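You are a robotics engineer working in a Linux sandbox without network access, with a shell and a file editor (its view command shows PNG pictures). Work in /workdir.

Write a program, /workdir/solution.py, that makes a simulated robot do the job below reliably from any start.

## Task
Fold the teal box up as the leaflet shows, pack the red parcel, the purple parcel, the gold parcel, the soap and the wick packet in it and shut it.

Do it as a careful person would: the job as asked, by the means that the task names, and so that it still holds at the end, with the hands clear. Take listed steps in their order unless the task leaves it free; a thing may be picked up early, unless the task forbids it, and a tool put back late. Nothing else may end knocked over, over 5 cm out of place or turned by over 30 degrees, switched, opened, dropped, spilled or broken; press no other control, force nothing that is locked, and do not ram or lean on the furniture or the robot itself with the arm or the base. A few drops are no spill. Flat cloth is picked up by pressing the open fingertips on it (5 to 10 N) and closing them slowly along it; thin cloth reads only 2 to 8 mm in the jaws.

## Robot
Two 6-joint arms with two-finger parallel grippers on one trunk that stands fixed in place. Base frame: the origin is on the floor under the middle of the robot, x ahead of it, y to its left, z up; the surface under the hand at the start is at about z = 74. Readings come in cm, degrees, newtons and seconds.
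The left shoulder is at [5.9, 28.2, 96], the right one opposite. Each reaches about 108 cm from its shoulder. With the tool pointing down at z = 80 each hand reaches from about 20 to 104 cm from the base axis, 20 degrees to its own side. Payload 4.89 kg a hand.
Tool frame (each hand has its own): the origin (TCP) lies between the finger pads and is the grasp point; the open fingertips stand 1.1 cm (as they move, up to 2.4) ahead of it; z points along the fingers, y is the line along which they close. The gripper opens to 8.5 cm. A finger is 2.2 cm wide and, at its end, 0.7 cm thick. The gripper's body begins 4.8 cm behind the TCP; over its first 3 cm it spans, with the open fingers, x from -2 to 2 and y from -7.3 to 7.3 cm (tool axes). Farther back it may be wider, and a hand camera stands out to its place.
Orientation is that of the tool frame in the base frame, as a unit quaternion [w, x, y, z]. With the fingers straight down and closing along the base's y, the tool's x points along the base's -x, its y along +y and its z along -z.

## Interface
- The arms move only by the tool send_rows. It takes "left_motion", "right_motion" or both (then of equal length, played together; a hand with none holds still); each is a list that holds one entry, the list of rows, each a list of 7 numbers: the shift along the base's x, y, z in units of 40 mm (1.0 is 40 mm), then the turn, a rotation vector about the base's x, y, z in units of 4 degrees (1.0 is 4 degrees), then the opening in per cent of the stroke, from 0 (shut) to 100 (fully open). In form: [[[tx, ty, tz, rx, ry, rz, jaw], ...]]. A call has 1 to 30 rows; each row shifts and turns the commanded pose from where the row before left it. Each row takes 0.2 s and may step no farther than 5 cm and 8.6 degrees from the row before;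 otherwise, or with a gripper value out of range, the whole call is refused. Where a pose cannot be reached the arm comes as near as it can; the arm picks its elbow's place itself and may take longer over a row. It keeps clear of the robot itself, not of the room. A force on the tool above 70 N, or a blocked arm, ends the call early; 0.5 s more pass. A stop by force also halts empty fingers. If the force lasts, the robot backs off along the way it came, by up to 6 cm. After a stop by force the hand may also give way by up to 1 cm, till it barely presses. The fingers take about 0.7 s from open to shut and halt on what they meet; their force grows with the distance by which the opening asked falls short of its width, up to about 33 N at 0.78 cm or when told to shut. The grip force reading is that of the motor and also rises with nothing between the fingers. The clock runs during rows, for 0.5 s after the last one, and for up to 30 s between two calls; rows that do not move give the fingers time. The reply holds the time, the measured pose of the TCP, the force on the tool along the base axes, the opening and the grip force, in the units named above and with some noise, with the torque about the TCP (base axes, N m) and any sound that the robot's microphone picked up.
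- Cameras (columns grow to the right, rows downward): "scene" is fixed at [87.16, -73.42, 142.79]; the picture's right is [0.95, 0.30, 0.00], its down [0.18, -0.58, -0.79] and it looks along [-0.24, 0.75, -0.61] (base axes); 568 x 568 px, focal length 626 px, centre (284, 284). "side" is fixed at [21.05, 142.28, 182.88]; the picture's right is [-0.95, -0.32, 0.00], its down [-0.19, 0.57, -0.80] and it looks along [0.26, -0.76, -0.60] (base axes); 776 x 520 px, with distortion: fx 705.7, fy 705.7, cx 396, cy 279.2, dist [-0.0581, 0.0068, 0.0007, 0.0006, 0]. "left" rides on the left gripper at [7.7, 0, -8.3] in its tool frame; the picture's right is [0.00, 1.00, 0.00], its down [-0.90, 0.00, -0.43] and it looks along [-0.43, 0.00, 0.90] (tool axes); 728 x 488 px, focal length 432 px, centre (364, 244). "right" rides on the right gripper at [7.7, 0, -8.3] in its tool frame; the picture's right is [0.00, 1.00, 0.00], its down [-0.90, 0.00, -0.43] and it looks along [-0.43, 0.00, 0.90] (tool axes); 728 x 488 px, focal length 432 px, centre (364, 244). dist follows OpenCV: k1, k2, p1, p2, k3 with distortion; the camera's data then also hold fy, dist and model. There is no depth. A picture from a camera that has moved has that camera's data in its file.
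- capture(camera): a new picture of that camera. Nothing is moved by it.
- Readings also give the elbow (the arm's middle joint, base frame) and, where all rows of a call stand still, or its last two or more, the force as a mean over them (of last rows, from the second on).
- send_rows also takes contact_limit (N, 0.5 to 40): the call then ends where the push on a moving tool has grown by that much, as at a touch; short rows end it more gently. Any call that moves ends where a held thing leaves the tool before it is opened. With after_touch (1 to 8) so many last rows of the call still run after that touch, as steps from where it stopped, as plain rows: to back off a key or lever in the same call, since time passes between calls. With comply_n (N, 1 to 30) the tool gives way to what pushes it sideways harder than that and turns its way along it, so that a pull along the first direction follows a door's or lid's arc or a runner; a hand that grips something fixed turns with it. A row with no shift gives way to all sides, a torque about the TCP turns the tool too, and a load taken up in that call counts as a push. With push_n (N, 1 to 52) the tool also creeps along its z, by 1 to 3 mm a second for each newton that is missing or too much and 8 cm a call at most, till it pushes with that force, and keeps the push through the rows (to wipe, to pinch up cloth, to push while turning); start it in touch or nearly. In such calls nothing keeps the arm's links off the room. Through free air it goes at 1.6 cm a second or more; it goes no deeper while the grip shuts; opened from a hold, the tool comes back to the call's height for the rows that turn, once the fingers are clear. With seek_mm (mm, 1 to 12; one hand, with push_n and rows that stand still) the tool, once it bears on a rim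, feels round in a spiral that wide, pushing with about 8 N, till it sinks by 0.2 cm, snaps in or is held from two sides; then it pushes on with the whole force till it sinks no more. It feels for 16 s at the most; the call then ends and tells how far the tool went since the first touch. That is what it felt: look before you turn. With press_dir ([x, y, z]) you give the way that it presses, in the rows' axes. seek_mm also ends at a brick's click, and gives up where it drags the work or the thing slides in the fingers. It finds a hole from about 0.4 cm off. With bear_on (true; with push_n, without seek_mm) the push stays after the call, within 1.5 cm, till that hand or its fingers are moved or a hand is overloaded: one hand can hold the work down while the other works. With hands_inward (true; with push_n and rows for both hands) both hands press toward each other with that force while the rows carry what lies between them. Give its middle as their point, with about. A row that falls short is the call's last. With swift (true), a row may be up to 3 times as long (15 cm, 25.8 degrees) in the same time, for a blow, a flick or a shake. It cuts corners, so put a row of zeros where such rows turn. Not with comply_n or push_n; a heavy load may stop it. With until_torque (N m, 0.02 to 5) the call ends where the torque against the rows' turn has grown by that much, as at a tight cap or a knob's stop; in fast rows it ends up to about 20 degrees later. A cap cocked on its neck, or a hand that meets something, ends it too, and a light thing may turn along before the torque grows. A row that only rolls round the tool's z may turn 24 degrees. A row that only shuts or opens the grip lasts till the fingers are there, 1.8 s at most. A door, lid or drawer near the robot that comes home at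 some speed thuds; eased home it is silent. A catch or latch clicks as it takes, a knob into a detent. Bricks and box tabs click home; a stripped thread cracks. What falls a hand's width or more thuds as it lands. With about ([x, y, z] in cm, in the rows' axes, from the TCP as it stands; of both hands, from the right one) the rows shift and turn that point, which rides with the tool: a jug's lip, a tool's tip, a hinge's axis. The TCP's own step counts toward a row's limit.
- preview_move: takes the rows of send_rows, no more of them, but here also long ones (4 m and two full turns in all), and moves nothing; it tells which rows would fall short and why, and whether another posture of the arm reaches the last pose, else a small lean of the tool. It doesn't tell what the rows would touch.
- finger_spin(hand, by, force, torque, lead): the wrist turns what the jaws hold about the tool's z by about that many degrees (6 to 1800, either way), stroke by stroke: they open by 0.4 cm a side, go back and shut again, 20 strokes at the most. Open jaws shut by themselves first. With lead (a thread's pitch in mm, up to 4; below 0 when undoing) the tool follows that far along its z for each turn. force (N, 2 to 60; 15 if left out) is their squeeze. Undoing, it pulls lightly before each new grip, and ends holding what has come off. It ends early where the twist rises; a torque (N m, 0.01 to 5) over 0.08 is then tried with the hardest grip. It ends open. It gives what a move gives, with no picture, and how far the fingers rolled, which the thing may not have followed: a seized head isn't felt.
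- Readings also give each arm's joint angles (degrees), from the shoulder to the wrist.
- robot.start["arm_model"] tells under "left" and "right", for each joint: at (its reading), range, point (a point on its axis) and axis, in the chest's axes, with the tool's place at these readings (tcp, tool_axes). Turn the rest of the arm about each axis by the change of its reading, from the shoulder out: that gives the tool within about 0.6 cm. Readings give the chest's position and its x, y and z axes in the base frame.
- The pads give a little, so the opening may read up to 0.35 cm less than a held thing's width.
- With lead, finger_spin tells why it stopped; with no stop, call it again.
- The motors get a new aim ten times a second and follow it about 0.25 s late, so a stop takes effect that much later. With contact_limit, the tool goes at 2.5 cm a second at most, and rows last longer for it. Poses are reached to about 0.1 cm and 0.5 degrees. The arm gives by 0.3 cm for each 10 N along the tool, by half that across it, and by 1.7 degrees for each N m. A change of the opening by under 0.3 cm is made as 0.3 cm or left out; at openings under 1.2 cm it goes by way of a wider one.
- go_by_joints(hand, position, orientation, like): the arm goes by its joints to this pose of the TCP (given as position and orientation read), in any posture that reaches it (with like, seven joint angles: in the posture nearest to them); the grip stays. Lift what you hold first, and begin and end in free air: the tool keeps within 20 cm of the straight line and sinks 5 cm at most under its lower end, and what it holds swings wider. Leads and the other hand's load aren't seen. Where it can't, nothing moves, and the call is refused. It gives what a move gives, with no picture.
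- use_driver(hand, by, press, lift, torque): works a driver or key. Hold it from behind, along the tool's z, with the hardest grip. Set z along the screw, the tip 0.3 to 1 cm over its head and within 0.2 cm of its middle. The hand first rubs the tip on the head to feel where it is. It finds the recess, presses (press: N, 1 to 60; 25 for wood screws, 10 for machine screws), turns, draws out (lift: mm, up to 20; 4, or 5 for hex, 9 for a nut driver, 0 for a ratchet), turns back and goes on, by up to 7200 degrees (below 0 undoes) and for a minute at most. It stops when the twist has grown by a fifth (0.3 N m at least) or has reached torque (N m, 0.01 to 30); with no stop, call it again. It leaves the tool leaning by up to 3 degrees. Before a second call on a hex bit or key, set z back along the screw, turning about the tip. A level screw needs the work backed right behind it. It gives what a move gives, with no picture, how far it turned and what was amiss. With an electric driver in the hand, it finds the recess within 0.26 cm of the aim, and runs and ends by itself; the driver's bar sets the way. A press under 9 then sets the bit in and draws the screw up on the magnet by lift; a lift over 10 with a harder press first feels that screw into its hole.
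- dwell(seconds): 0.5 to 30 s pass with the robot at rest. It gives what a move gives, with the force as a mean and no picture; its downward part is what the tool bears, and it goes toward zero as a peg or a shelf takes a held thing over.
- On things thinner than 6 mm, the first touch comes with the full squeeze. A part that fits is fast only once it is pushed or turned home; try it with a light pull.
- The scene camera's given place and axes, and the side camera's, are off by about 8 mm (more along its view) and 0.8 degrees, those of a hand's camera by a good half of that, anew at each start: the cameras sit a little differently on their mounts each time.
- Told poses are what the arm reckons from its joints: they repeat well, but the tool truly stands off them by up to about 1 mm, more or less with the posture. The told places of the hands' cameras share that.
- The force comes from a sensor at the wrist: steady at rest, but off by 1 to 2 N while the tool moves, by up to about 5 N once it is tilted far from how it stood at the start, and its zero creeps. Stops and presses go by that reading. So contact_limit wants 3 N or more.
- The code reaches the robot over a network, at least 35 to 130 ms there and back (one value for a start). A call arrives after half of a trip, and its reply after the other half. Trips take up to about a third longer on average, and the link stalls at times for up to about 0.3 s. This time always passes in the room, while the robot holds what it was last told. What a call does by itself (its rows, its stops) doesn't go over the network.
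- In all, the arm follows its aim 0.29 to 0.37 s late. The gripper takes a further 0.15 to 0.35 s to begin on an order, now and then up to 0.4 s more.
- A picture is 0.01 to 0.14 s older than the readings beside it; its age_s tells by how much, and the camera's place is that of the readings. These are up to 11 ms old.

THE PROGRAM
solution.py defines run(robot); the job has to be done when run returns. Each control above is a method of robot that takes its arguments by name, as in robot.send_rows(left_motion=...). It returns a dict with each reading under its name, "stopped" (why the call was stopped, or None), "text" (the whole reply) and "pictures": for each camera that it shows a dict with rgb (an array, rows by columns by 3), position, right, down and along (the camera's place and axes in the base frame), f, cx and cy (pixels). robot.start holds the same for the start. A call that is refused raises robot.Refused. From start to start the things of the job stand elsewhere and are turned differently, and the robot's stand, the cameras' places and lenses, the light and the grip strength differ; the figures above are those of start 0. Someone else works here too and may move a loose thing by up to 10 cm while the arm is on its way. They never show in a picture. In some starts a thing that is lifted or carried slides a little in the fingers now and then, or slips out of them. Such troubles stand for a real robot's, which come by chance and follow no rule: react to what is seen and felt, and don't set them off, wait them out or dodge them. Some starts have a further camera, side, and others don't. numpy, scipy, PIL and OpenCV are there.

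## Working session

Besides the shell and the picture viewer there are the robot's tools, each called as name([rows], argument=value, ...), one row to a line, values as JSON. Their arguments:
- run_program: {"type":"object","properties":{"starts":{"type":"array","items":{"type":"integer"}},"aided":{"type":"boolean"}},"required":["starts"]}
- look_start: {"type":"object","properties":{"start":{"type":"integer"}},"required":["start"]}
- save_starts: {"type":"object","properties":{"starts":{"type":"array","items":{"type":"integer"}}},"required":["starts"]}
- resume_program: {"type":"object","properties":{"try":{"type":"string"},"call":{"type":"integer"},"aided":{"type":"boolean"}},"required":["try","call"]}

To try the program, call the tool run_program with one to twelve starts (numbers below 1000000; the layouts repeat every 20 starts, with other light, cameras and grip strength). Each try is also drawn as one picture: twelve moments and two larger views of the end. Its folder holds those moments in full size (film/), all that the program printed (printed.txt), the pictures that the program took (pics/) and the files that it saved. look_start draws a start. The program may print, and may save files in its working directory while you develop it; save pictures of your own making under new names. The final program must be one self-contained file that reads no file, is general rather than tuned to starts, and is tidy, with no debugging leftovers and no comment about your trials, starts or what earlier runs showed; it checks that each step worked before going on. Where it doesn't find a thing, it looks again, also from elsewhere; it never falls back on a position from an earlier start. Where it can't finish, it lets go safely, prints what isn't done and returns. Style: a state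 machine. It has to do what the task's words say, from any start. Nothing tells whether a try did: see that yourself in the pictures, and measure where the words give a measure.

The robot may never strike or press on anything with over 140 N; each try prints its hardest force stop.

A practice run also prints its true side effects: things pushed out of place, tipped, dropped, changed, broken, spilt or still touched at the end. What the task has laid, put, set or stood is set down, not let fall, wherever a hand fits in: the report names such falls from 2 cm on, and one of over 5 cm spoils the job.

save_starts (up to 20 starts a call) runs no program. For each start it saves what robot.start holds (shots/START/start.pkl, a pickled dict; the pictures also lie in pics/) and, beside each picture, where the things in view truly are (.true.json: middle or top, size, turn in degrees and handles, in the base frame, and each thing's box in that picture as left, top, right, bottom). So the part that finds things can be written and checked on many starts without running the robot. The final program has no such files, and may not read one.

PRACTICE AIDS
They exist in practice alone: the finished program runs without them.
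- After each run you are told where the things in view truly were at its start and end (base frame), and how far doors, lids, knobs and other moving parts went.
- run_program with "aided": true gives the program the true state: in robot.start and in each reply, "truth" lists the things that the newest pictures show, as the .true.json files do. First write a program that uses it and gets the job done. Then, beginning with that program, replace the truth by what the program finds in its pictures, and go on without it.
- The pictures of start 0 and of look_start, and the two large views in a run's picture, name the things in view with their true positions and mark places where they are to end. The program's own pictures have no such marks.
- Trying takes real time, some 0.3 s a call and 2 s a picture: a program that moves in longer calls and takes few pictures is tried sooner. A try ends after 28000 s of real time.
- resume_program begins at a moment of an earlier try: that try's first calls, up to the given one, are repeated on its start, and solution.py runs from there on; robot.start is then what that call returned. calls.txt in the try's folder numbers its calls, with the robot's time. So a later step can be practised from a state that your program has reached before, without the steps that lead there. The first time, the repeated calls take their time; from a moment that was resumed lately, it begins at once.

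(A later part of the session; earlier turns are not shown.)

run_program(starts=[160,161,162,164,166,167,169,173], aided=true)

```text
start 160: the program ran to its end; ended at 858 s after 306 calls; force stops 0; side effects: none; picture: runs/071_start160/film.png
truly, at the start (base frame, cm): teal box middle [66.7, -0.2, 74.1], turned 29.0 degrees; red parcel middle [48.6, -34.2, 75.7], turned 106.0 degrees; teal box inside top [66.6, -0.1, 74.3], turned 29.0 degrees; purple parcel middle [81.2, -25.4, 75.7], turned 69.0 degrees; gold parcel middle [57.2, 43.7, 75.7], turned 24.0 degrees; soap middle [57.7, -29.7, 75.5], turned -87.0 degrees; wick packet middle [72.4, 37.7, 75.5], turned 23.0 degrees; teal box right lid wing middle [66.6, 28.3, 74.1], turned to 0.0 degrees (shut 90.0, open 0.0); teal box right back ear middle [73.5, 17.8, 74.1], turned to 0.0 degrees (shut 90.0, open 0.0); teal box lid middle [54.8, 21.4, 74.1], turned to 0.0 degrees (shut 90.0, open 0.0); teal box back wall middle [60.6, 10.8, 74.1], turned to -0.0 degrees (shut 90.0, open 0.0); teal box left front ear middle [60.0, -18.4, 74.1], turned to 0.0 degrees (shut 90.0, open 0.0); teal box left side middle [53.9, -7.3, 74.1], turned to 0.0 degrees (shut 90.0, open 0.0); teal box lid flap middle [49.2, 31.7, 74.1], turned to 0.0 degrees (shut 90.0, open 0.0); teal box right side middle [79.5, 6.8, 74.1], turned to 0.0 degrees (shut 90.0, open 0.0); teal box left lid wing middle [42.7, 15.2, 74.1], turned to 0.0 degrees (shut 90.0, open 0.0)
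truly, at the end (base frame, cm): teal box middle [63.5, -2.8, 74.1], turned 22.0 degrees; red parcel middle [70.8, -2.1, 76.0], turned 112.0 degrees; purple parcel middle [64.2, -5.0, 76.0], turned 112.0 degrees; gold parcel middle [57.6, -7.7, 76.0], turned -68.0 degrees; soap middle [65.3, 4.3, 75.8], turned -157.0 degrees; wick packet middle [57.0, 0.6, 75.8], turned 22.0 degrees; teal box wall top middle [67.3, -11.9, 79.1], turned to 84.6 degrees (shut 90.0, open 0.0); teal box left front ear middle [58.7, -15.4, 76.6], turned to 89.6 degrees (shut 90.0, open 0.0); teal box front wall middle [67.4, -12.2, 76.6], turned to 89.4 degrees (shut 90.0, open 0.0); teal box inner wall middle [67.1, -11.6, 76.7], turned to 94.5 degrees (shut 90.0, open 0.0); teal box lid flap middle [66.8, -10.8, 76.4], turned to 102.7 degrees (shut 90.0, open 0.0); teal box right front ear middle [75.8, -8.4, 76.6], turned to 89.6 degrees (shut 90.0, open 0.0); teal box lid middle [63.4, -2.4, 78.7], turned to 91.3 degrees (shut 90.0, open 0.0); teal box left lid wing middle [52.6, -7.2, 76.8], turned to 87.8 degrees (shut 90.0, open 0.0); teal box left side middle [52.3, -7.5, 76.6], turned to 89.6 degrees (shut 90.0, open 0.0); teal box right lid wing middle [73.9, 1.7, 76.8], turned to 101.7 degrees (shut 90.0, open 0.0)
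truly, parts that move: teal box right lid wing turns from 90 (shut) to 0 (open) degrees: 0 at the start, 0 to 172 on the way, 101.7 at the end; teal box right back ear turns from 90 (shut) to 0 (open) degrees: 0 at the start, -30.2 to 161.1 on the way, 95.7 at the end; teal box lid turns from 90 (shut) to 0 (open) degrees: 0 at the start, 0 to 91.3 on the way, 91.3 at the end; teal box back wall turns from 90 (shut) to 0 (open) degrees: -0 at the start, -1 to 90.7 on the way, 90.7 at the end; teal box left front ear turns from 90 (shut) to 0 (open) degrees: 0 at the start, -45.5 to 150.3 on the way, 89.6 at the end; teal box left side turns from 90 (shut) to 0 (open) degrees: 0 at the start, 0 to 150.9 on the way, 89.6 at the end; teal box lid flap turns from 90 (shut) to 0 (open) degrees: 0 at the start, 0 to 172 on the way, 102.7 at the end; teal box right side turns from 90 (shut) to 0 (open) degrees: 0 at the start, 0 to 147.3 on the way, 89.6 at the end
<su0><fosi9>  drag left [-3.99  1.04  0.  ]
[1 1][88 91]<fofrea47>  ear 88  ear 89<rafrwa61>[0]F 8.4 <roinwa71><sefrwa82>[90]    #86 ['heard: click, click']
<fobaea87>  ear 97  ear 98<rabawa108>[0]  look#122 l 62.2 -0.9 27.4 q0.74 [36.] err[ 0.21 -0.69] 0.6 t0 back=30
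<laliop122>[1]<pa130>g 11.8<pa148>g 10.3<pa165>g 12.3<pa182>g 17.6<pa199>g 12.3<folied216>[ 0  0 -2][102  46 106]<brliup254>[2][40]<swli276>[91 26]<tuwi285>z-1z-2z-0z-2<prli294><chli297>[90 90][89 90]END t857 fwing=102 nwing=88 flap=103 lid=91 top=85 inner=94

start 161: the program ran to its end; ended at 827 s after 299 calls; force stops 0; side effects: none; picture: runs/071_start161/film.png
truly, at the start (base frame, cm): teal box middle [65.1, -3.3, 74.1], turned 1.0 degrees; red parcel middle [58.5, -38.3, 75.7], turned -74.0 degrees; teal box inside top [65.1, -3.1, 74.3], turned 1.0 degrees; purple parcel middle [76.4, -32.8, 75.7], turned -113.0 degrees; gold parcel middle [68.7, 54.3, 75.7], turned -157.0 degrees; soap middle [87.5, -40.4, 75.5], turned 32.0 degrees; wick packet middle [83.3, 38.5, 75.5], turned 47.0 degrees; teal box left lid wing middle [50.8, 21.5, 74.1], turned to 0.0 degrees (shut 90.0, open 0.0); teal box left back ear middle [50.2, 9.0, 74.1], turned to 0.0 degrees (shut 90.0, open 0.0); teal box lid middle [64.5, 21.5, 74.1], turned to 0.0 degrees (shut 90.0, open 0.0); teal box inner wall middle [65.5, -21.4, 74.1], turned to 0.0 degrees (shut 90.0, open 0.0); teal box wall top middle [65.5, -18.7, 74.1], turned to -0.0 degrees (shut 90.0, open 0.0); teal box back wall middle [64.8, 9.4, 74.1], turned to -0.0 degrees (shut 90.0, open 0.0); teal box front wall middle [65.4, -15.9, 74.1], turned to -0.0 degrees (shut 90.0, open 0.0); teal box lid flap middle [64.2, 33.1, 74.1], turned to 0.0 degrees (shut 90.0, open 0.0); teal box left front ear middle [50.8, -16.4, 74.1], turned to 0.0 degrees (shut 90.0, open 0.0)
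truly, at the end (base frame, cm): teal box middle [65.6, -4.9, 74.1], turned -1.0 degrees; red parcel middle [72.6, -6.8, 76.0], turned -91.0 degrees; teal box inside top [65.6, -4.7, 74.3], turned -1.0 degrees; purple parcel middle [65.5, -7.1, 76.0], turned -91.0 degrees; gold parcel middle [58.4, -7.1, 76.0], turned -91.0 degrees; soap middle [70.1, 1.2, 75.8], turned 0.0 degrees; wick packet middle [61.2, 1.2, 75.8], turned -1.0 degrees; teal box wall top middle [65.5, -14.7, 79.1], turned to 84.3 degrees (shut 90.0, open 0.0); teal box left front ear middle [56.3, -14.6, 76.6], turned to 89.6 degrees (shut 90.0, open 0.0); teal box front wall middle [65.5, -15.1, 76.6], turned to 89.4 degrees (shut 90.0, open 0.0); teal box inner wall middle [65.5, -14.4, 76.7], turned to 94.8 degrees (shut 90.0, open 0.0); teal box lid flap middle [65.5, -13.6, 76.5], turned to 102.6 degrees (shut 90.0, open 0.0); teal box right front ear middle [74.8, -14.8, 76.6], turned to 89.6 degrees (shut 90.0, open 0.0); teal box lid middle [65.6, -4.5, 78.8], turned to 90.9 degrees (shut 90.0, open 0.0); teal box left lid wing middle [53.9, -4.6, 76.8], turned to 87.8 degrees (shut 90.0, open 0.0); teal box left side middle [53.5, -4.8, 76.6], turned to 89.5 degrees (shut 90.0, open 0.0)
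truly, parts that move: teal box left lid wing turns from 90 (shut) to 0 (open) degrees: 0 at the start, 0 to 98.2 on the way, 87.8 at the end; teal box left back ear turns from 90 (shut) to 0 (open) degrees: 0 at the start, -48 to 163.7 on the way, 96.5 at the end; teal box lid turns from 90 (shut) to 0 (open) degrees: 0 at the start, -2.7 to 90.9 on the way, 90.9 at the end; teal box inner wall turns from 90 (shut) to 0 (open) degrees: 0 at the start, 0 to 108 on the way, 94.8 at the end; teal box wall top turns from 90 (shut) to 0 (open) degrees: -0 at the start, -0 to 97.6 on the way, 84.3 at the end; teal box back wall turns from 90 (shut) to 0 (open) degrees: -0 at the start, -0.5 to 90.7 on the way, 90.7 at the end; teal box front wall turns from 90 (shut) to 0 (open) degrees: -0 at the start, -0 to 91.1 on the way, 89.4 at the end; teal box lid flap turns from 90 (shut) to 0 (open) degrees: 0 at the start, 0 to 172 on the way, 102.6 at the end
<su0><fosi9>[0 0][88 91]<fofrea40>  ear 88  ear 89<rafrwa54>[0]F 12.3 <roinwa65><sefrwa75>[90]    #79 ['heard: click, click']
<fobaea80>  ear 98  ear 98<rabawa101>[0][31]<laliop115>[0]<pa123>g 7.1<pa141>g 7.5<pa158>g 7.3<pa175>g 5.4<pa192>g 7.4<folied209>[1 1 0][102  43 104]<brliup247>[0][36]<swli268>[90 28]<tuwi277>z1z2z3z3<prli287><chli290>[95 90][94 90]END t827 nwing=88 flap=103 lid=91 top=84 inner=95

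start 162: the program ran to its end; ended at 878 s after 313 calls; force stops 0; side effects: none; picture: runs/071_start162/film.png
truly, at the start (base frame, cm): teal box middle [78.1, -23.9, 74.1], turned 10.0 degrees; red parcel middle [62.9, -52.9, 75.7], turned 5.0 degrees; teal box inside top [78.1, -23.8, 74.3], turned 10.0 degrees; purple parcel middle [90.1, -50.3, 75.7], turned 111.0 degrees; gold parcel middle [63.0, 33.1, 75.7], turned 93.0 degrees; soap middle [73.8, -52.6, 75.5], turned -19.0 degrees; wick packet middle [64.0, 18.7, 75.5], turned 91.0 degrees; teal box left front ear middle [65.9, -39.0, 74.1], turned to 0.0 degrees (shut 90.0, open 0.0); teal box left lid wing middle [60.3, -1.6, 74.1], turned to 0.0 degrees (shut 90.0, open 0.0); teal box lid flap middle [71.8, 11.9, 74.1], turned to 0.0 degrees (shut 90.0, open 0.0); teal box left side middle [63.7, -26.5, 74.1], turned to 0.0 degrees (shut 90.0, open 0.0); teal box lid middle [73.8, 0.4, 74.1], turned to 0.0 degrees (shut 90.0, open 0.0); teal box wall top middle [80.8, -39.1, 74.1], turned to -0.0 degrees (shut 90.0, open 0.0); teal box front wall middle [80.3, -36.4, 74.1], turned to -0.0 degrees (shut 90.0, open 0.0); teal box inner wall middle [81.2, -41.8, 74.1], turned to 0.0 degrees (shut 90.0, open 0.0); teal box left back ear middle [61.6, -14.1, 74.1], turned to 0.0 degrees (shut 90.0, open 0.0)
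truly, at the end (base frame, cm): teal box middle [63.4, -27.3, 74.1], turned 6.0 degrees; purple parcel middle [63.6, -29.4, 76.0], turned 96.0 degrees; gold parcel middle [56.7, -30.1, 76.0], turned 96.0 degrees; soap middle [67.4, -21.1, 75.8], turned 6.0 degrees; wick packet middle [58.4, -21.7, 75.8], turned 6.0 degrees; teal box wall top middle [64.4, -37.1, 79.1], turned to 83.1 degrees (shut 90.0, open 0.0); teal box front wall middle [64.4, -37.5, 76.6], turned to 89.5 degrees (shut 90.0, open 0.0); teal box inner wall middle [64.4, -36.8, 76.7], turned to 96.0 degrees (shut 90.0, open 0.0); teal box lid flap middle [64.3, -36.0, 76.4], turned to 102.7 degrees (shut 90.0, open 0.0); teal box right front ear middle [73.6, -36.2, 76.6], turned to 89.6 degrees (shut 90.0, open 0.0); teal box lid middle [63.3, -26.9, 78.7], turned to 91.2 degrees (shut 90.0, open 0.0); teal box left lid wing middle [51.7, -28.4, 76.8], turned to 87.8 degrees (shut 90.0, open 0.0); teal box left side middle [51.3, -28.6, 76.6], turned to 89.6 degrees (shut 90.0, open 0.0); teal box right lid wing middle [74.7, -26.0, 76.8], turned to 100.0 degrees (shut 90.0, open 0.0); teal box right side middle [75.5, -26.1, 76.6], turned to 89.6 degrees (shut 90.0, open 0.0); teal box left back ear middle [53.0, -18.9, 76.6], turned to 96.8 degrees (shut 90.0, open 0.0)
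truly, parts that move: teal box left front ear turns from 90 (shut) to 0 (open) degrees: 0 at the start, -53.3 to 150.1 on the way, 89.6 at the end; teal box left lid wing turns from 90 (shut) to 0 (open) degrees: 0 at the start, 0 to 98.4 on the way, 87.8 at the end; teal box lid flap turns from 90 (shut) to 0 (open) degrees: 0 at the start, 0 to 172 on the way, 102.7 at the end; teal box left side turns from 90 (shut) to 0 (open) degrees: 0 at the start, -1.6 to 153 on the way, 89.6 at the end; teal box lid turns from 90 (shut) to 0 (open) degrees: 0 at the start, -2.7 to 91.2 on the way, 91.2 at the end; teal box wall top turns from 90 (shut) to 0 (open) degrees: -0 at the start, -0 to 97.7 on the way, 83.1 at the end; teal box front wall turns from 90 (shut) to 0 (open) degrees: -0 at the start, -0 to 90.5 on the way, 89.5 at the end; teal box inner wall turns from 90 (shut) to 0 (open) degrees: 0 at the start, 0 to 107.1 on the way, 96 at the end
<su0><fosi9>  drag left [-12.16   0.12   0.  ]
  drag left [-1.84  1.28  0.  ]
[0 0][88 92]<fofrea54>  ear 90  ear 89<rafrwa68>[0]F 8.4 <roinwa79><sefrwa89>[90]    #93 ['heard: click, click']
<fobaea94>  ear 98  ear 98<rabawa115>[0][31]<laliop129>[0]<pa137>g 6.8<pa155>g 9.2<pa172>g 9.1<pa189>g 17.6<pa206>g 7.8<folied223>[1 2 1][100  45 104]<brliup261>[0][36]<swli282>[92 26]<tuwi291>z2z2z1z3z1<prli301><chli304>[90 90][88 90]END t878 fwing=100 nwing=88 flap=103 lid=91 top=83 inner=96 nbear=97

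start 164: the program ran to its end; ended at 831 s after 306 calls; force stops 0; side effects: none; picture: runs/071_start164/film.png
truly, at the start (base frame, cm): teal box middle [71.1, -19.1, 74.1], turned 7.0 degrees; red parcel middle [67.2, -50.1, 75.7], turned -96.0 degrees; teal box inside top [71.0, -18.9, 74.3], turned 7.0 degrees; purple parcel middle [74.9, -48.3, 75.7], turned -95.0 degrees; gold parcel middle [74.2, 33.3, 75.7], turned -79.0 degrees; soap middle [83.4, -49.4, 75.5], turned -144.0 degrees; wick packet middle [62.7, 31.1, 75.5], turned -98.0 degrees; teal box left front ear middle [58.0, -33.4, 74.1], turned to 0.0 degrees (shut 90.0, open 0.0); teal box left lid wing middle [54.7, 4.2, 74.1], turned to 0.0 degrees (shut 90.0, open 0.0); teal box lid middle [68.2, 5.5, 74.1], turned to 0.0 degrees (shut 90.0, open 0.0); teal box lid flap middle [66.9, 17.1, 74.1], turned to 0.0 degrees (shut 90.0, open 0.0); teal box left side middle [56.5, -20.8, 74.1], turned to 0.0 degrees (shut 90.0, open 0.0); teal box left back ear middle [55.1, -8.3, 74.1], turned to 0.0 degrees (shut 90.0, open 0.0); teal box inner wall middle [73.1, -37.1, 74.1], turned to 0.0 degrees (shut 90.0, open 0.0); teal box wall top middle [72.8, -34.4, 74.1], turned to -0.0 degrees (shut 90.0, open 0.0); teal box front wall middle [72.5, -31.6, 74.1], turned to -0.0 degrees (shut 90.0, open 0.0)
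truly, at the end (base frame, cm): teal box middle [69.0, -18.8, 74.1], turned 5.0 degrees; red parcel middle [76.1, -20.3, 76.0], turned -85.0 degrees; teal box inside top [69.0, -18.6, 74.3], turned 5.0 degrees; purple parcel middle [69.1, -21.0, 76.0], turned -85.0 degrees; gold parcel middle [62.1, -21.4, 76.0], turned -86.0 degrees; soap middle [73.0, -12.5, 75.8], turned -176.0 degrees; wick packet middle [64.1, -13.2, 75.8], turned -175.0 degrees; teal box wall top middle [69.8, -28.6, 79.1], turned to 82.7 degrees (shut 90.0, open 0.0); teal box left front ear middle [60.6, -29.4, 76.6], turned to 89.6 degrees (shut 90.0, open 0.0); teal box front wall middle [69.8, -28.9, 76.6], turned to 89.5 degrees (shut 90.0, open 0.0); teal box inner wall middle [69.7, -28.2, 76.7], turned to 96.4 degrees (shut 90.0, open 0.0); teal box lid flap middle [69.7, -27.5, 76.5], turned to 102.4 degrees (shut 90.0, open 0.0); teal box right front ear middle [79.0, -27.8, 76.6], turned to 89.6 degrees (shut 90.0, open 0.0); teal box lid middle [68.9, -18.4, 78.8], turned to 91.0 degrees (shut 90.0, open 0.0); teal box left lid wing middle [57.2, -19.6, 76.8], turned to 87.8 degrees (shut 90.0, open 0.0); teal box left side middle [56.8, -19.8, 76.6], turned to 89.5 degrees (shut 90.0, open 0.0)
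truly, parts that move: teal box left front ear turns from 90 (shut) to 0 (open) degrees: 0 at the start, -49.7 to 150.1 on the way, 89.6 at the end; teal box left lid wing turns from 90 (shut) to 0 (open) degrees: 0 at the start, -0.3 to 100.9 on the way, 87.8 at the end; teal box lid turns from 90 (shut) to 0 (open) degrees: 0 at the start, -2.7 to 91 on the way, 91 at the end; teal box lid flap turns from 90 (shut) to 0 (open) degrees: 0 at the start, 0 to 171.8 on the way, 102.4 at the end; teal box left side turns from 90 (shut) to 0 (open) degrees: 0 at the start, -0.1 to 152 on the way, 89.5 at the end; teal box left back ear turns from 90 (shut) to 0 (open) degrees: 0 at the start, -49.6 to 164.6 on the way, 97 at the end; teal box inner wall turns from 90 (shut) to 0 (open) degrees: 0 at the start, 0 to 107.8 on the way, 96.4 at the end; teal box wall top turns from 90 (shut) to 0 (open) degrees: -0 at the start, -0 to 98.4 on the way, 82.7 at the end
<su0><fosi9>  drag left [-2.75  2.33  0.  ]
[0 1][88 92]<fofrea47>  ear 88  ear 88<rafrwa61>[0]F 9.4 <roinwa71><sefrwa82>[90]    #86 ['heard: click, click']
<fobaea87>  ear 98  ear 98<rabawa108>[0][31]<laliop122>[0]<pa130>g 7.4<pa148>g 5.9<pa165>g 6.8<pa182>g 20.4<pa199>g 5.5<folied216>[0 2 0][ 99  45 104]<brliup254>[1][36]<swli275>[92 26]<tuwi284>z2z2z3z4<prli294><chli297>[90 90][88 90]END t831 nwing=88 flap=102 lid=91 top=83 inner=96

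start 166: the program ran to its end; ended at 837 s after 308 calls; force stops 0; side effects: none; picture: runs/071_start166/film.png
truly, at the start (base frame, cm): teal box middle [59.4, -12.4, 74.1], turned 5.0 degrees; red parcel middle [47.0, -41.9, 75.7], turned -46.0 degrees; teal box inside top [59.4, -12.2, 74.3], turned 5.0 degrees; purple parcel middle [59.7, -41.0, 75.7], turned 83.0 degrees; gold parcel middle [56.8, 43.7, 75.7], turned 16.0 degrees; soap middle [69.0, -40.5, 75.5], turned -156.0 degrees; wick packet middle [73.2, 35.0, 75.5], turned 163.0 degrees; teal box lid middle [57.5, 12.3, 74.1], turned to 0.0 degrees (shut 90.0, open 0.0); teal box lid flap middle [56.5, 23.9, 74.1], turned to 0.0 degrees (shut 90.0, open 0.0); teal box right lid wing middle [71.0, 13.7, 74.1], turned to 0.0 degrees (shut 90.0, open 0.0); teal box back wall middle [58.4, 0.2, 74.1], turned to -0.0 degrees (shut 90.0, open 0.0); teal box left lid wing middle [43.8, 11.5, 74.1], turned to 0.0 degrees (shut 90.0, open 0.0); teal box right back ear middle [73.0, 1.3, 74.1], turned to 0.0 degrees (shut 90.0, open 0.0); teal box inner wall middle [60.9, -30.5, 74.1], turned to 0.0 degrees (shut 90.0, open 0.0); teal box left back ear middle [43.9, -1.0, 74.1], turned to 0.0 degrees (shut 90.0, open 0.0); teal box wall top middle [60.7, -27.7, 74.1], turned to -0.0 degrees (shut 90.0, open 0.0)
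truly, at the end (base frame, cm): teal box middle [60.7, -13.1, 74.1], turned 2.0 degrees; red parcel middle [67.7, -14.8, 76.0], turned -89.0 degrees; teal box inside top [60.7, -12.9, 74.3], turned 2.0 degrees; purple parcel middle [60.7, -15.3, 76.0], turned 91.0 degrees; gold parcel middle [53.6, -15.4, 76.0], turned 91.0 degrees; soap middle [65.1, -6.9, 75.8], turned -178.0 degrees; wick packet middle [56.0, -7.5, 75.8], turned -179.0 degrees; teal box wall top middle [61.0, -23.0, 79.1], turned to 83.3 degrees (shut 90.0, open 0.0); teal box left front ear middle [51.8, -23.2, 76.6], turned to 89.6 degrees (shut 90.0, open 0.0); teal box front wall middle [61.0, -23.3, 76.6], turned to 89.5 degrees (shut 90.0, open 0.0); teal box inner wall middle [61.0, -22.6, 76.7], turned to 95.8 degrees (shut 90.0, open 0.0); teal box lid flap middle [61.0, -21.8, 76.3], turned to 102.5 degrees (shut 90.0, open 0.0); teal box right front ear middle [70.2, -22.7, 76.6], turned to 89.6 degrees (shut 90.0, open 0.0); teal box lid middle [60.7, -12.7, 78.7], turned to 91.5 degrees (shut 90.0, open 0.0); teal box left side middle [48.6, -13.5, 76.6], turned to 89.7 degrees (shut 90.0, open 0.0); teal box left lid wing middle [49.0, -13.3, 76.7], turned to 87.8 degrees (shut 90.0, open 0.0)
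truly, parts that move: teal box lid turns from 90 (shut) to 0 (open) degrees: 0 at the start, -2.7 to 91.5 on the way, 91.5 at the end; teal box lid flap turns from 90 (shut) to 0 (open) degrees: 0 at the start, 0 to 172 on the way, 102.5 at the end; teal box right lid wing turns from 90 (shut) to 0 (open) degrees: 0 at the start, 0 to 168.6 on the way, 99.5 at the end; teal box back wall turns from 90 (shut) to 0 (open) degrees: -0 at the start, -1.1 to 90.7 on the way, 90.7 at the end; teal box left lid wing turns from 90 (shut) to 0 (open) degrees: 0 at the start, 0 to 102.7 on the way, 87.8 at the end; teal box right back ear turns from 90 (shut) to 0 (open) degrees: 0 at the start, -27.9 to 162.2 on the way, 96 at the end; teal box inner wall turns from 90 (shut) to 0 (open) degrees: 0 at the start, 0 to 107.9 on the way, 95.8 at the end; teal box left back ear turns from 90 (shut) to 0 (open) degrees: 0 at the start, -46.1 to 164.2 on the way, 96.8 at the end
<su0><fosi9>  drag left [1.08 0.92 0.  ]
[0 2][87 91]<fofrea47>  ear 88  ear 90<rafrwa61>[1]F 11.1 <roinwa71><sefrwa82>[106]    #86 ['heard: click, click']
<fobaea87>  ear 98  ear 98<rabawa108>[0][32]<laliop122>[0]<pa130>g 7.7<pa148>g 9.7<pa165>g 10.4<pa182>g 18.6<pa199>g 10.1<folied216>[ 2  0 -1][ 97  50 104]<brliup255>[0][36]<swli277>[91 26]<tuwi286>z-1z-0z1z1z4<prli296><chli299>[90 90][90 90]END t837 nwing=88 flap=102 lid=92 top=83 inner=96

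start 167: the program ran to its end; ended at 176 s after 86 calls; force stops 1, the hardest at 70 N; side effects: none; picture: runs/071_start167/film.png
truly, at the start (base frame, cm): teal box middle [58.6, -14.7, 74.1], turned 19.0 degrees; red parcel middle [71.7, -40.2, 75.7], turned -59.0 degrees; teal box inside top [58.5, -14.5, 74.3], turned 19.0 degrees; purple parcel middle [45.8, -44.7, 75.7], turned 35.0 degrees; gold parcel middle [42.8, 33.1, 75.7], turned 163.0 degrees; soap middle [62.1, -52.1, 75.5], turned -76.0 degrees; wick packet middle [71.6, 16.5, 75.5], turned 32.0 degrees; teal box left front ear middle [49.0, -31.5, 74.1], turned to 0.0 degrees (shut 90.0, open 0.0); teal box lid middle [50.4, 8.7, 74.1], turned to 0.0 degrees (shut 90.0, open 0.0); teal box back wall middle [54.4, -2.7, 74.1], turned to -0.0 degrees (shut 90.0, open 0.0); teal box right lid wing middle [63.2, 13.5, 74.1], turned to 0.0 degrees (shut 90.0, open 0.0); teal box inner wall middle [64.5, -31.8, 74.1], turned to 0.0 degrees (shut 90.0, open 0.0); teal box wall top middle [63.6, -29.2, 74.1], turned to -0.0 degrees (shut 90.0, open 0.0); teal box front wall middle [62.7, -26.6, 74.1], turned to -0.0 degrees (shut 90.0, open 0.0); teal box left side middle [44.7, -19.5, 74.1], turned to 0.0 degrees (shut 90.0, open 0.0); teal box right back ear middle [68.2, 2.0, 74.1], turned to 0.0 degrees (shut 90.0, open 0.0)
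truly, at the end (base frame, cm): teal box middle [57.7, -13.2, 74.1], turned 19.0 degrees; red parcel middle [71.7, -40.2, 75.7], turned -59.0 degrees; teal box inside top [57.6, -13.0, 74.3], turned 19.0 degrees; purple parcel middle [45.8, -44.7, 75.7], turned 35.0 degrees; gold parcel middle [42.8, 33.1, 75.7], turned 163.0 degrees; soap middle [62.1, -52.1, 75.5], turned -76.0 degrees; wick packet middle [71.6, 16.5, 75.5], turned 32.0 degrees; teal box left front ear middle [48.0, -29.9, 74.2], turned to -0.0 degrees (shut 90.0, open 0.0); teal box left lid wing middle [36.7, 6.2, 74.2], turned to 0.0 degrees (shut 90.0, open 0.0); teal box front wall middle [61.8, -25.1, 74.2], turned to 0.0 degrees (shut 90.0, open 0.0); teal box wall top middle [62.6, -27.8, 74.2], turned to 0.0 degrees (shut 90.0, open 0.0); teal box inner wall middle [63.5, -30.3, 74.2], turned to 0.0 degrees (shut 90.0, open 0.0); teal box lid flap middle [45.9, 21.3, 74.1], turned to 0.0 degrees (shut 90.0, open 0.0); teal box lid middle [49.7, 10.2, 74.2], turned to -0.0 degrees (shut 90.0, open 0.0); teal box left side middle [43.8, -17.9, 74.2], turned to 0.1 degrees (shut 90.0, open 0.0); teal box left back ear middle [39.8, -6.0, 74.2], turned to 0.1 degrees (shut 90.0, open 0.0)
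truly, parts that move: teal box left front ear turns from 90 (shut) to 0 (open) degrees: 0 at the start, 0 to 0 on the way, -0 at the end; teal box lid turns from 90 (shut) to 0 (open) degrees: 0 at the start, 0 to 0 on the way, -0 at the end; teal box back wall turns from 90 (shut) to 0 (open) degrees: -0 at the start, -0 to 0.1 on the way, 0 at the end; teal box right lid wing turns from 90 (shut) to 0 (open) degrees: 0 at the start, 0 to 0 on the way, 0 at the end; teal box inner wall turns from 90 (shut) to 0 (open) degrees: 0 at the start, 0 to 0 on the way, 0 at the end; teal box wall top turns from 90 (shut) to 0 (open) degrees: -0 at the start, -0 to -0 on the way, 0 at the end; teal box front wall turns from 90 (shut) to 0 (open) degrees: -0 at the start, -0 to 0.1 on the way, 0 at the end; teal box left side turns from 90 (shut) to 0 (open) degrees: 0 at the start, 0 to 0.1 on the way, 0.1 at the end
<su0><fosi9>  drag left [-0.28  2.22  0.  ]
[2 1]    #38 stopped in row 7 (right hand): the force on the tool passed its limit at 70 N (the readings are from after the stop); the commanded pose is now the measured one
!! #38 stopped in row 7 (right hand): the force on the tool passed its limit at 70 N (the readings are from after the stop); the commanded pose is now the measured one
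    fside=87 ffear=-13 fbear=-13
<fosi41>!! #53 the purple parcel is not to be seen
    
<fosi56>!! #68 the purple parcel is not to be seen
    
<fosi71>!! #83 the purple parcel is not to be seen
    
Not done, from "fold_sides" on: the purple parcel is not to be seen
END t176

start 169: the program ran to its end; ended at 852 s after 300 calls; force stops 0; side effects: none; picture: runs/071_start169/film.png
truly, at the start (base frame, cm): teal box middle [61.0, 1.2, 74.1], turned 6.0 degrees; red parcel middle [62.3, -33.0, 75.7], turned -156.0 degrees; teal box inside top [61.0, 1.4, 74.3], turned 6.0 degrees; purple parcel middle [90.0, -32.2, 75.7], turned -59.0 degrees; gold parcel middle [58.2, 51.7, 75.7], turned -176.0 degrees; soap middle [50.5, -38.0, 75.5], turned -162.0 degrees; wick packet middle [86.0, 41.6, 75.5], turned 153.0 degrees; teal box lid middle [58.6, 25.8, 74.1], turned to 0.0 degrees (shut 90.0, open 0.0); teal box lid flap middle [57.4, 37.4, 74.1], turned to 0.0 degrees (shut 90.0, open 0.0); teal box left lid wing middle [45.0, 24.8, 74.1], turned to 0.0 degrees (shut 90.0, open 0.0); teal box back wall middle [59.7, 13.8, 74.1], turned to -0.0 degrees (shut 90.0, open 0.0); teal box right lid wing middle [72.1, 27.5, 74.1], turned to 0.0 degrees (shut 90.0, open 0.0); teal box left back ear middle [45.2, 12.3, 74.1], turned to 0.0 degrees (shut 90.0, open 0.0); teal box right back ear middle [74.3, 15.1, 74.1], turned to 0.0 degrees (shut 90.0, open 0.0); teal box inner wall middle [62.7, -16.9, 74.1], turned to 0.0 degrees (shut 90.0, open 0.0); teal box left front ear middle [47.7, -12.9, 74.1], turned to 0.0 degrees (shut 90.0, open 0.0)
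truly, at the end (base frame, cm): teal box middle [61.8, 0.0, 74.1], turned 4.0 degrees; red parcel middle [68.8, -1.8, 76.0], turned -87.0 degrees; purple parcel middle [61.6, -1.9, 76.0], turned -87.0 degrees; gold parcel middle [54.6, -2.4, 76.0], turned 93.0 degrees; soap middle [65.8, 6.4, 75.8], turned -177.0 degrees; wick packet middle [56.7, 5.6, 75.8], turned -177.0 degrees; teal box wall top middle [62.4, -9.9, 79.1], turned to 82.5 degrees (shut 90.0, open 0.0); teal box left front ear middle [53.2, -10.5, 76.6], turned to 89.6 degrees (shut 90.0, open 0.0); teal box front wall middle [62.4, -10.2, 76.6], turned to 89.5 degrees (shut 90.0, open 0.0); teal box inner wall middle [62.4, -9.5, 76.7], turned to 96.6 degrees (shut 90.0, open 0.0); teal box lid flap middle [62.3, -8.7, 76.4], turned to 102.7 degrees (shut 90.0, open 0.0); teal box right front ear middle [71.6, -9.3, 76.6], turned to 89.6 degrees (shut 90.0, open 0.0); teal box lid middle [61.7, 0.4, 78.7], turned to 91.3 degrees (shut 90.0, open 0.0); teal box left side middle [49.6, -0.8, 76.6], turned to 89.6 degrees (shut 90.0, open 0.0); teal box left lid wing middle [50.0, -0.6, 76.8], turned to 87.8 degrees (shut 90.0, open 0.0); teal box right lid wing middle [73.1, 0.9, 76.8], turned to 100.2 degrees (shut 90.0, open 0.0)
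truly, parts that move: teal box lid turns from 90 (shut) to 0 (open) degrees: 0 at the start, -2.7 to 91.3 on the way, 91.3 at the end; teal box lid flap turns from 90 (shut) to 0 (open) degrees: 0 at the start, 0 to 172 on the way, 102.7 at the end; teal box left lid wing turns from 90 (shut) to 0 (open) degrees: 0 at the start, 0 to 99.3 on the way, 87.8 at the end; teal box back wall turns from 90 (shut) to 0 (open) degrees: -0 at the start, -0.9 to 90.7 on the way, 90.7 at the end; teal box right lid wing turns from 90 (shut) to 0 (open) degrees: 0 at the start, 0 to 169.6 on the way, 100.2 at the end; teal box left back ear turns from 90 (shut) to 0 (open) degrees: 0 at the start, -42.4 to 162.6 on the way, 96.1 at the end; teal box right back ear turns from 90 (shut) to 0 (open) degrees: 0 at the start, -27.9 to 164.3 on the way, 97 at the end; teal box inner wall turns from 90 (shut) to 0 (open) degrees: 0 at the start, 0 to 108 on the way, 96.6 at the end
<su0><fosi9>[1 2][87 90]<fofrea40>  ear 88  ear 90<rafrwa54>[1]F 8.9 <roinwa65><sefrwa75>[90]    #79 ['heard: click, click']
<fobaea80>  ear 100  ear 98<rabawa101>[0][33]<laliop115>[0]<pa123>g 11.4<pa141>g 10.4<pa158>g 10.3<pa175>g 18.3<pa192>g 9.4<folied209>[-2  0 -2][103  44 104]<brliup247>[0][36]<swli269>[91 26]<tuwi278>z0z0z1z2<prli288><chli291>[90 90][90 90]END t852 fwing=100 nwing=88 flap=103 lid=91 top=82 inner=97

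start 173: the program ran to its end; ended at 874 s after 314 calls; force stops 0; side effects: none; picture: runs/071_start173/film.png
truly, at the start (base frame, cm): teal box middle [68.2, -8.3, 74.1], turned 5.0 degrees; red parcel middle [52.5, -35.7, 75.7], turned -100.0 degrees; teal box inside top [68.1, -8.1, 74.3], turned 5.0 degrees; purple parcel middle [78.7, -38.7, 75.7], turned -29.0 degrees; gold parcel middle [55.1, 41.6, 75.7], turned 159.0 degrees; soap middle [67.1, -34.2, 75.5], turned 179.0 degrees; wick packet middle [70.5, 45.8, 75.5], turned 150.0 degrees; teal box inner wall middle [69.6, -26.4, 74.1], turned to 0.0 degrees (shut 90.0, open 0.0); teal box wall top middle [69.4, -23.7, 74.1], turned to -0.0 degrees (shut 90.0, open 0.0); teal box front wall middle [69.2, -20.9, 74.1], turned to -0.0 degrees (shut 90.0, open 0.0); teal box left front ear middle [54.6, -22.2, 74.1], turned to 0.0 degrees (shut 90.0, open 0.0); teal box right front ear middle [83.7, -19.9, 74.1], turned to 0.0 degrees (shut 90.0, open 0.0); teal box left lid wing middle [52.6, 15.6, 74.1], turned to 0.0 degrees (shut 90.0, open 0.0); teal box lid middle [66.2, 16.3, 74.1], turned to 0.0 degrees (shut 90.0, open 0.0); teal box lid flap middle [65.2, 28.0, 74.1], turned to 0.0 degrees (shut 90.0, open 0.0); teal box left back ear middle [52.6, 3.0, 74.1], turned to 0.0 degrees (shut 90.0, open 0.0)
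truly, at the end (base frame, cm): teal box middle [67.8, -9.1, 74.1], turned 3.0 degrees; red parcel middle [74.8, -10.9, 76.0], turned -88.0 degrees; teal box inside top [67.8, -8.9, 74.3], turned 3.0 degrees; purple parcel middle [67.9, -11.0, 76.0], turned -88.0 degrees; gold parcel middle [61.0, -11.5, 76.0], turned 92.0 degrees; soap middle [72.0, -3.2, 75.8], turned -178.0 degrees; wick packet middle [63.1, -3.6, 75.8], turned -178.0 degrees; teal box wall top middle [68.2, -18.9, 79.1], turned to 83.1 degrees (shut 90.0, open 0.0); teal box left front ear middle [59.0, -19.4, 76.6], turned to 89.6 degrees (shut 90.0, open 0.0); teal box front wall middle [68.2, -19.3, 76.6], turned to 89.5 degrees (shut 90.0, open 0.0); teal box inner wall middle [68.2, -18.6, 76.7], turned to 96.0 degrees (shut 90.0, open 0.0); teal box lid flap middle [68.2, -17.8, 76.6], turned to 102.6 degrees (shut 90.0, open 0.0); teal box lid middle [67.8, -8.7, 78.8], turned to 90.8 degrees (shut 90.0, open 0.0); teal box left lid wing middle [56.0, -9.5, 76.9], turned to 87.8 degrees (shut 90.0, open 0.0); teal box left side middle [55.6, -9.7, 76.6], turned to 89.5 degrees (shut 90.0, open 0.0); teal box right lid wing middle [79.1, -8.4, 76.9], turned to 99.5 degrees (shut 90.0, open 0.0)
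truly, parts that move: teal box inner wall turns from 90 (shut) to 0 (open) degrees: 0 at the start, 0 to 107.3 on the way, 96 at the end; teal box wall top turns from 90 (shut) to 0 (open) degrees: -0 at the start, -0 to 98.5 on the way, 83.1 at the end; teal box front wall turns from 90 (shut) to 0 (open) degrees: -0 at the start, -0 to 90.5 on the way, 89.5 at the end; teal box left front ear turns from 90 (shut) to 0 (open) degrees: 0 at the start, -50.3 to 149.5 on the way, 89.6 at the end; teal box right front ear turns from 90 (shut) to 0 (open) degrees: 0 at the start, -27.9 to 150.2 on the way, 89.6 at the end; teal box left lid wing turns from 90 (shut) to 0 (open) degrees: 0 at the start, 0 to 97 on the way, 87.8 at the end; teal box lid turns from 90 (shut) to 0 (open) degrees: 0 at the start, -2.7 to 90.8 on the way, 90.8 at the end; teal box lid flap turns from 90 (shut) to 0 (open) degrees: 0 at the start, 0 to 172 on the way, 102.6 at the end
<su0><fosi9>  drag left [-0.92  1.08  0.  ]
[1 1][87 92]<fofrea47>  ear 88  ear 88<rafrwa61>[1]F 10.0 <roinwa71><sefrwa82>[90]    #86 ['heard: click, click']
<fobaea87>  ear 97  ear 100<rabawa108>[0][33]<laliop123>[0]<pa131>  spot#137 red  False [-17.45 -26.99] 75 err[ 4.95 -7.05] -2 z75.7
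  spot#139 red  False [-17.45 -26.99] 75 err[ 4.95 -7.05] -2 z75.7
g 5.4<pa157>g 5.7<pa174>g 4.4<pa191>g 18.4<pa208>g 4.7<folied225>[ 1  0 -1][ 98  47 104]<brliup262>[0][36]<swli283>[90 27]<tuwi292>z-1z-1z1z2<prli302><chli305>[90 90][89 90]END t874 fwing=100 nwing=88 flap=103 lid=91 top=83 inner=96
```

```bash
cd /workdir && sed -n 1,60p runs/071_start167/calls.txt | cut -c1-260; ls runs/071_start167/pics | head -80; cat tools.py
```

```text
1 3.0 s send_rows
2 3.1 s capture
3 3.2 s capture
4 10.3 s send_rows
5 10.3 s capture
6 10.4 s capture
7 14.8 s send_rows
8 14.9 s capture
9 14.9 s capture
10 19.5 s send_rows
11 23.6 s send_rows
12 23.7 s capture
13 27.9 s send_rows
14 30.2 s send_rows
15 32.4 s send_rows
16 34.3 s send_rows
17 35.8 s send_rows
18 37.5 s send_rows
19 37.6 s capture
20 40.0 s send_rows
21 42.3 s send_rows
22 44.4 s send_rows
23 46.1 s send_rows
24 47.9 s send_rows
25 47.9 s capture
26 52.5 s send_rows
27 54.9 s send_rows
28 57.6 s send_rows
29 59.5 s send_rows
30 61.2 s send_rows
31 67.9 s send_rows
32 74.7 s send_rows
33 79.0 s send_rows
34 80.8 s send_rows
35 83.1 s send_rows
36 86.8 s send_rows
37 89.1 s send_rows
38 90.9 s send_rows
39 91.0 s capture
40 93.3 s send_rows
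41 95.8 s send_rows
42 99.6 s send_rows
43 99.6 s capture
44 99.7 s capture
45 103.0 s send_rows
46 103.1 s capture
47 103.1 s capture
48 106.0 s send_rows
49 106.0 s capture
50 106.1 s capture
51 109.4 s send_rows
52 109.5 s capture
53 109.6 s capture
54 109.7 s capture
55 112.0 s send_rows
56 114.4 s send_rows
57 117.3 s send_rows
58 117.3 s capture
59 117.4 s capture
60 120.8 s send_rows
000_left.json
000_left.png
000_right.json
000_right.png
000_scene.json
000_scene.png
000_side.json
000_side.png
002_left.json
002_left.png
003_right.json
003_right.png
006_left.json
006_left.png
007_right.json
007_right.png
009_left.json
009_left.png
010_right.json
010_right.png
014_right.json
014_right.png
023_right.json
023_right.png
031_right.json
031_right.png
051_scene.json
051_scene.png
056_left.json
056_left.png
057_right.json
057_right.png
059_left.json
059_left.png
060_right.json
060_right.png
063_left.json
063_left.png
064_right.json
064_right.png
066_left.json
066_left.png
067_right.json
067_right.png
068_scene.json
068_scene.png
073_left.json
073_left.png
074_right.json
074_right.png
076_left.json
076_left.png
077_right.json
077_right.png
080_left.json
080_left.png
081_right.json
081_right.png
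083_left.json
083_left.png
084_right.json
084_right.png
085_scene.json
085_scene.png
090_left.json
090_left.png
091_right.json
091_right.png
093_left.json
093_left.png
094_right.json
094_right.png
096_left.json
096_left.png
097_right.json
097_right.png
100_left.json
100_left.png
101_right.json
101_right.png
import numpy as np, cv2, json, glob, sys
def load(f):
    c = json.load(open(f[:-4]+'.json'))
    for k in ('position','right','down','along','dist'):
        if k in c: c[k]=np.array(c[k],float)
    c['rgb']=cv2.imread(f)[:,:,::-1].copy()
    return c
def project(c,P):
    d=P-c['position']; z=d@c['along']; x=d@c['right']/z; y=d@c['down']/z
    if 'dist' in c:
        k1,k2,p1,p2,k3=c['dist']; r2=x*x+y*y; g=1+k1*r2+k2*r2**2+k3*r2**3
        x,y=x*g+2*p1*x*y+p2*(r2+2*x*x), y*g+p1*(r2+2*y*y)+2*p2*x*y
    return np.stack([c['cx']+c['f']*x, c['cy']+c.get('fy',c['f'])*y],-1)
def ortho(c,o,yaw,ur,vr,z,res=0.05):
    u=np.arange(ur[0],ur[1],res); v=np.arange(vr[1],vr[0],-res)
    U,V=np.meshgrid(u,v); a=np.radians(yaw)
    P=np.stack([o[0]+U*np.cos(a)-V*np.sin(a),o[1]+U*np.sin(a)+V*np.cos(a),np.full_like(U,z)],-1)
    q=project(c,P).astype(np.float32)-0.5
    return cv2.remap(c['rgb'],q[...,0],q[...,1],cv2.INTER_CUBIC)
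def grid(im,ur,vr,res,step=2):
    im=im.copy()
    for u in np.arange(np.ceil(ur[0]/step)*step,ur[1],step):
        x=int(round((u-ur[0])/res)); im[:12,x]=255; cv2.putText(im,str(int(u)),(x+2,24),0,0.4,(255,0,0),1)
    for v in np.arange(np.ceil(vr[0]/step)*step,vr[1],step):
        y=min(im.shape[0]-1,int(round((vr[1]-v)/res))); im[y,:12]=255; cv2.putText(im,str(int(v)),(14,y+4),0,0.4,(255,0,0),1)
    return im
def sheet(files,out,cols=2,scale=1.0,size=None):
    ims=[cv2.imread(f) for f in files]
    H=max(i.shape[0] for i in ims); W=max(i.shape[1] for i in ims)
    t=[]
    for f,i in zip(files,ims):
        p=np.zeros((H,W,3),np.uint8); p[:i.shape[0],:i.shape[1]]=i
        p=cv2.resize(p,None,fx=scale,fy=scale,interpolation=cv2.INTER_AREA if scale<1 else cv2.INTER_CUBIC)
        cv2.putText(p,f.split('/')[-1][:-4],(4,16),0,0.55,(0,0,255),2); t.append(p)
    while len(t)%cols: t.append(np.zeros_like(t[0]))
    cv2.imwrite(out,np.vstack([np.hstack(t[i:i+cols]) for i in range(0,len(t),cols)]))
if __name__=='__main__':
    # tools.py run cols scale pattern...
    run=sorted(glob.glob(f'runs/{sys.argv[1]}*'))[-1] if sys.argv[1]!='last' else sorted(glob.glob('runs/*'))[-1]
    fs=[]
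    for p in sys.argv[4:]: fs+=sorted(f for f in glob.glob(f'{run}/pics/{p}.png') if '/000_' not in f)
    print(run,[f.split('/')[-1] for f in fs])
    sheet(fs,'tmp/s.png',int(sys.argv[2]),float(sys.argv[3]))
```

View /workdir/runs/071_start167/film.png

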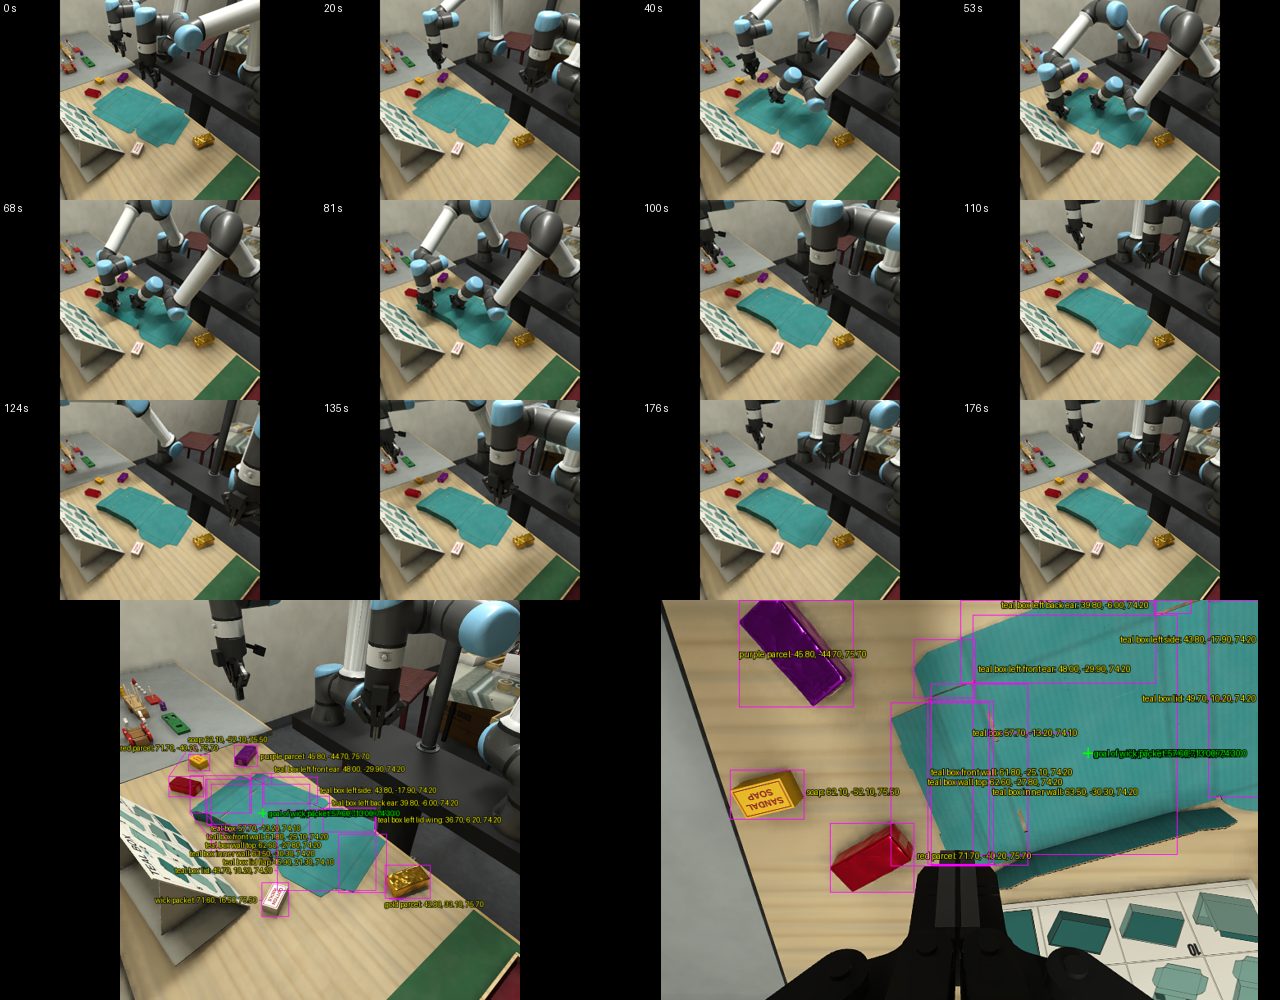

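```bash
cd /workdir && ls runs/071_start167 runs/071_start167/film; python3 tools.py 071_start167 3 0.6 '057_right' '060_right' '064_right' '067_right' '003_right' '007_right' '010_right' '051_scene' 031_right
```

```text
runs/071_start167:
calls.txt
film
film.png
pics
printed.txt
snap_41.txt
snap_56.txt
snap_71.txt
snap_9.txt
solution.py

runs/071_start167/film:
00_0s.png
01_20s.png
02_40s.png
03_53s.png
04_68s.png
05_81s.png
06_100s.png
07_110s.png
08_124s.png
09_135s.png
10_176s.png
11_176s.png
runs/071_start167 ['057_right.png', '060_right.png', '064_right.png', '067_right.png', '003_right.png', '007_right.png', '010_right.png', '051_scene.png', '031_right.png']
```

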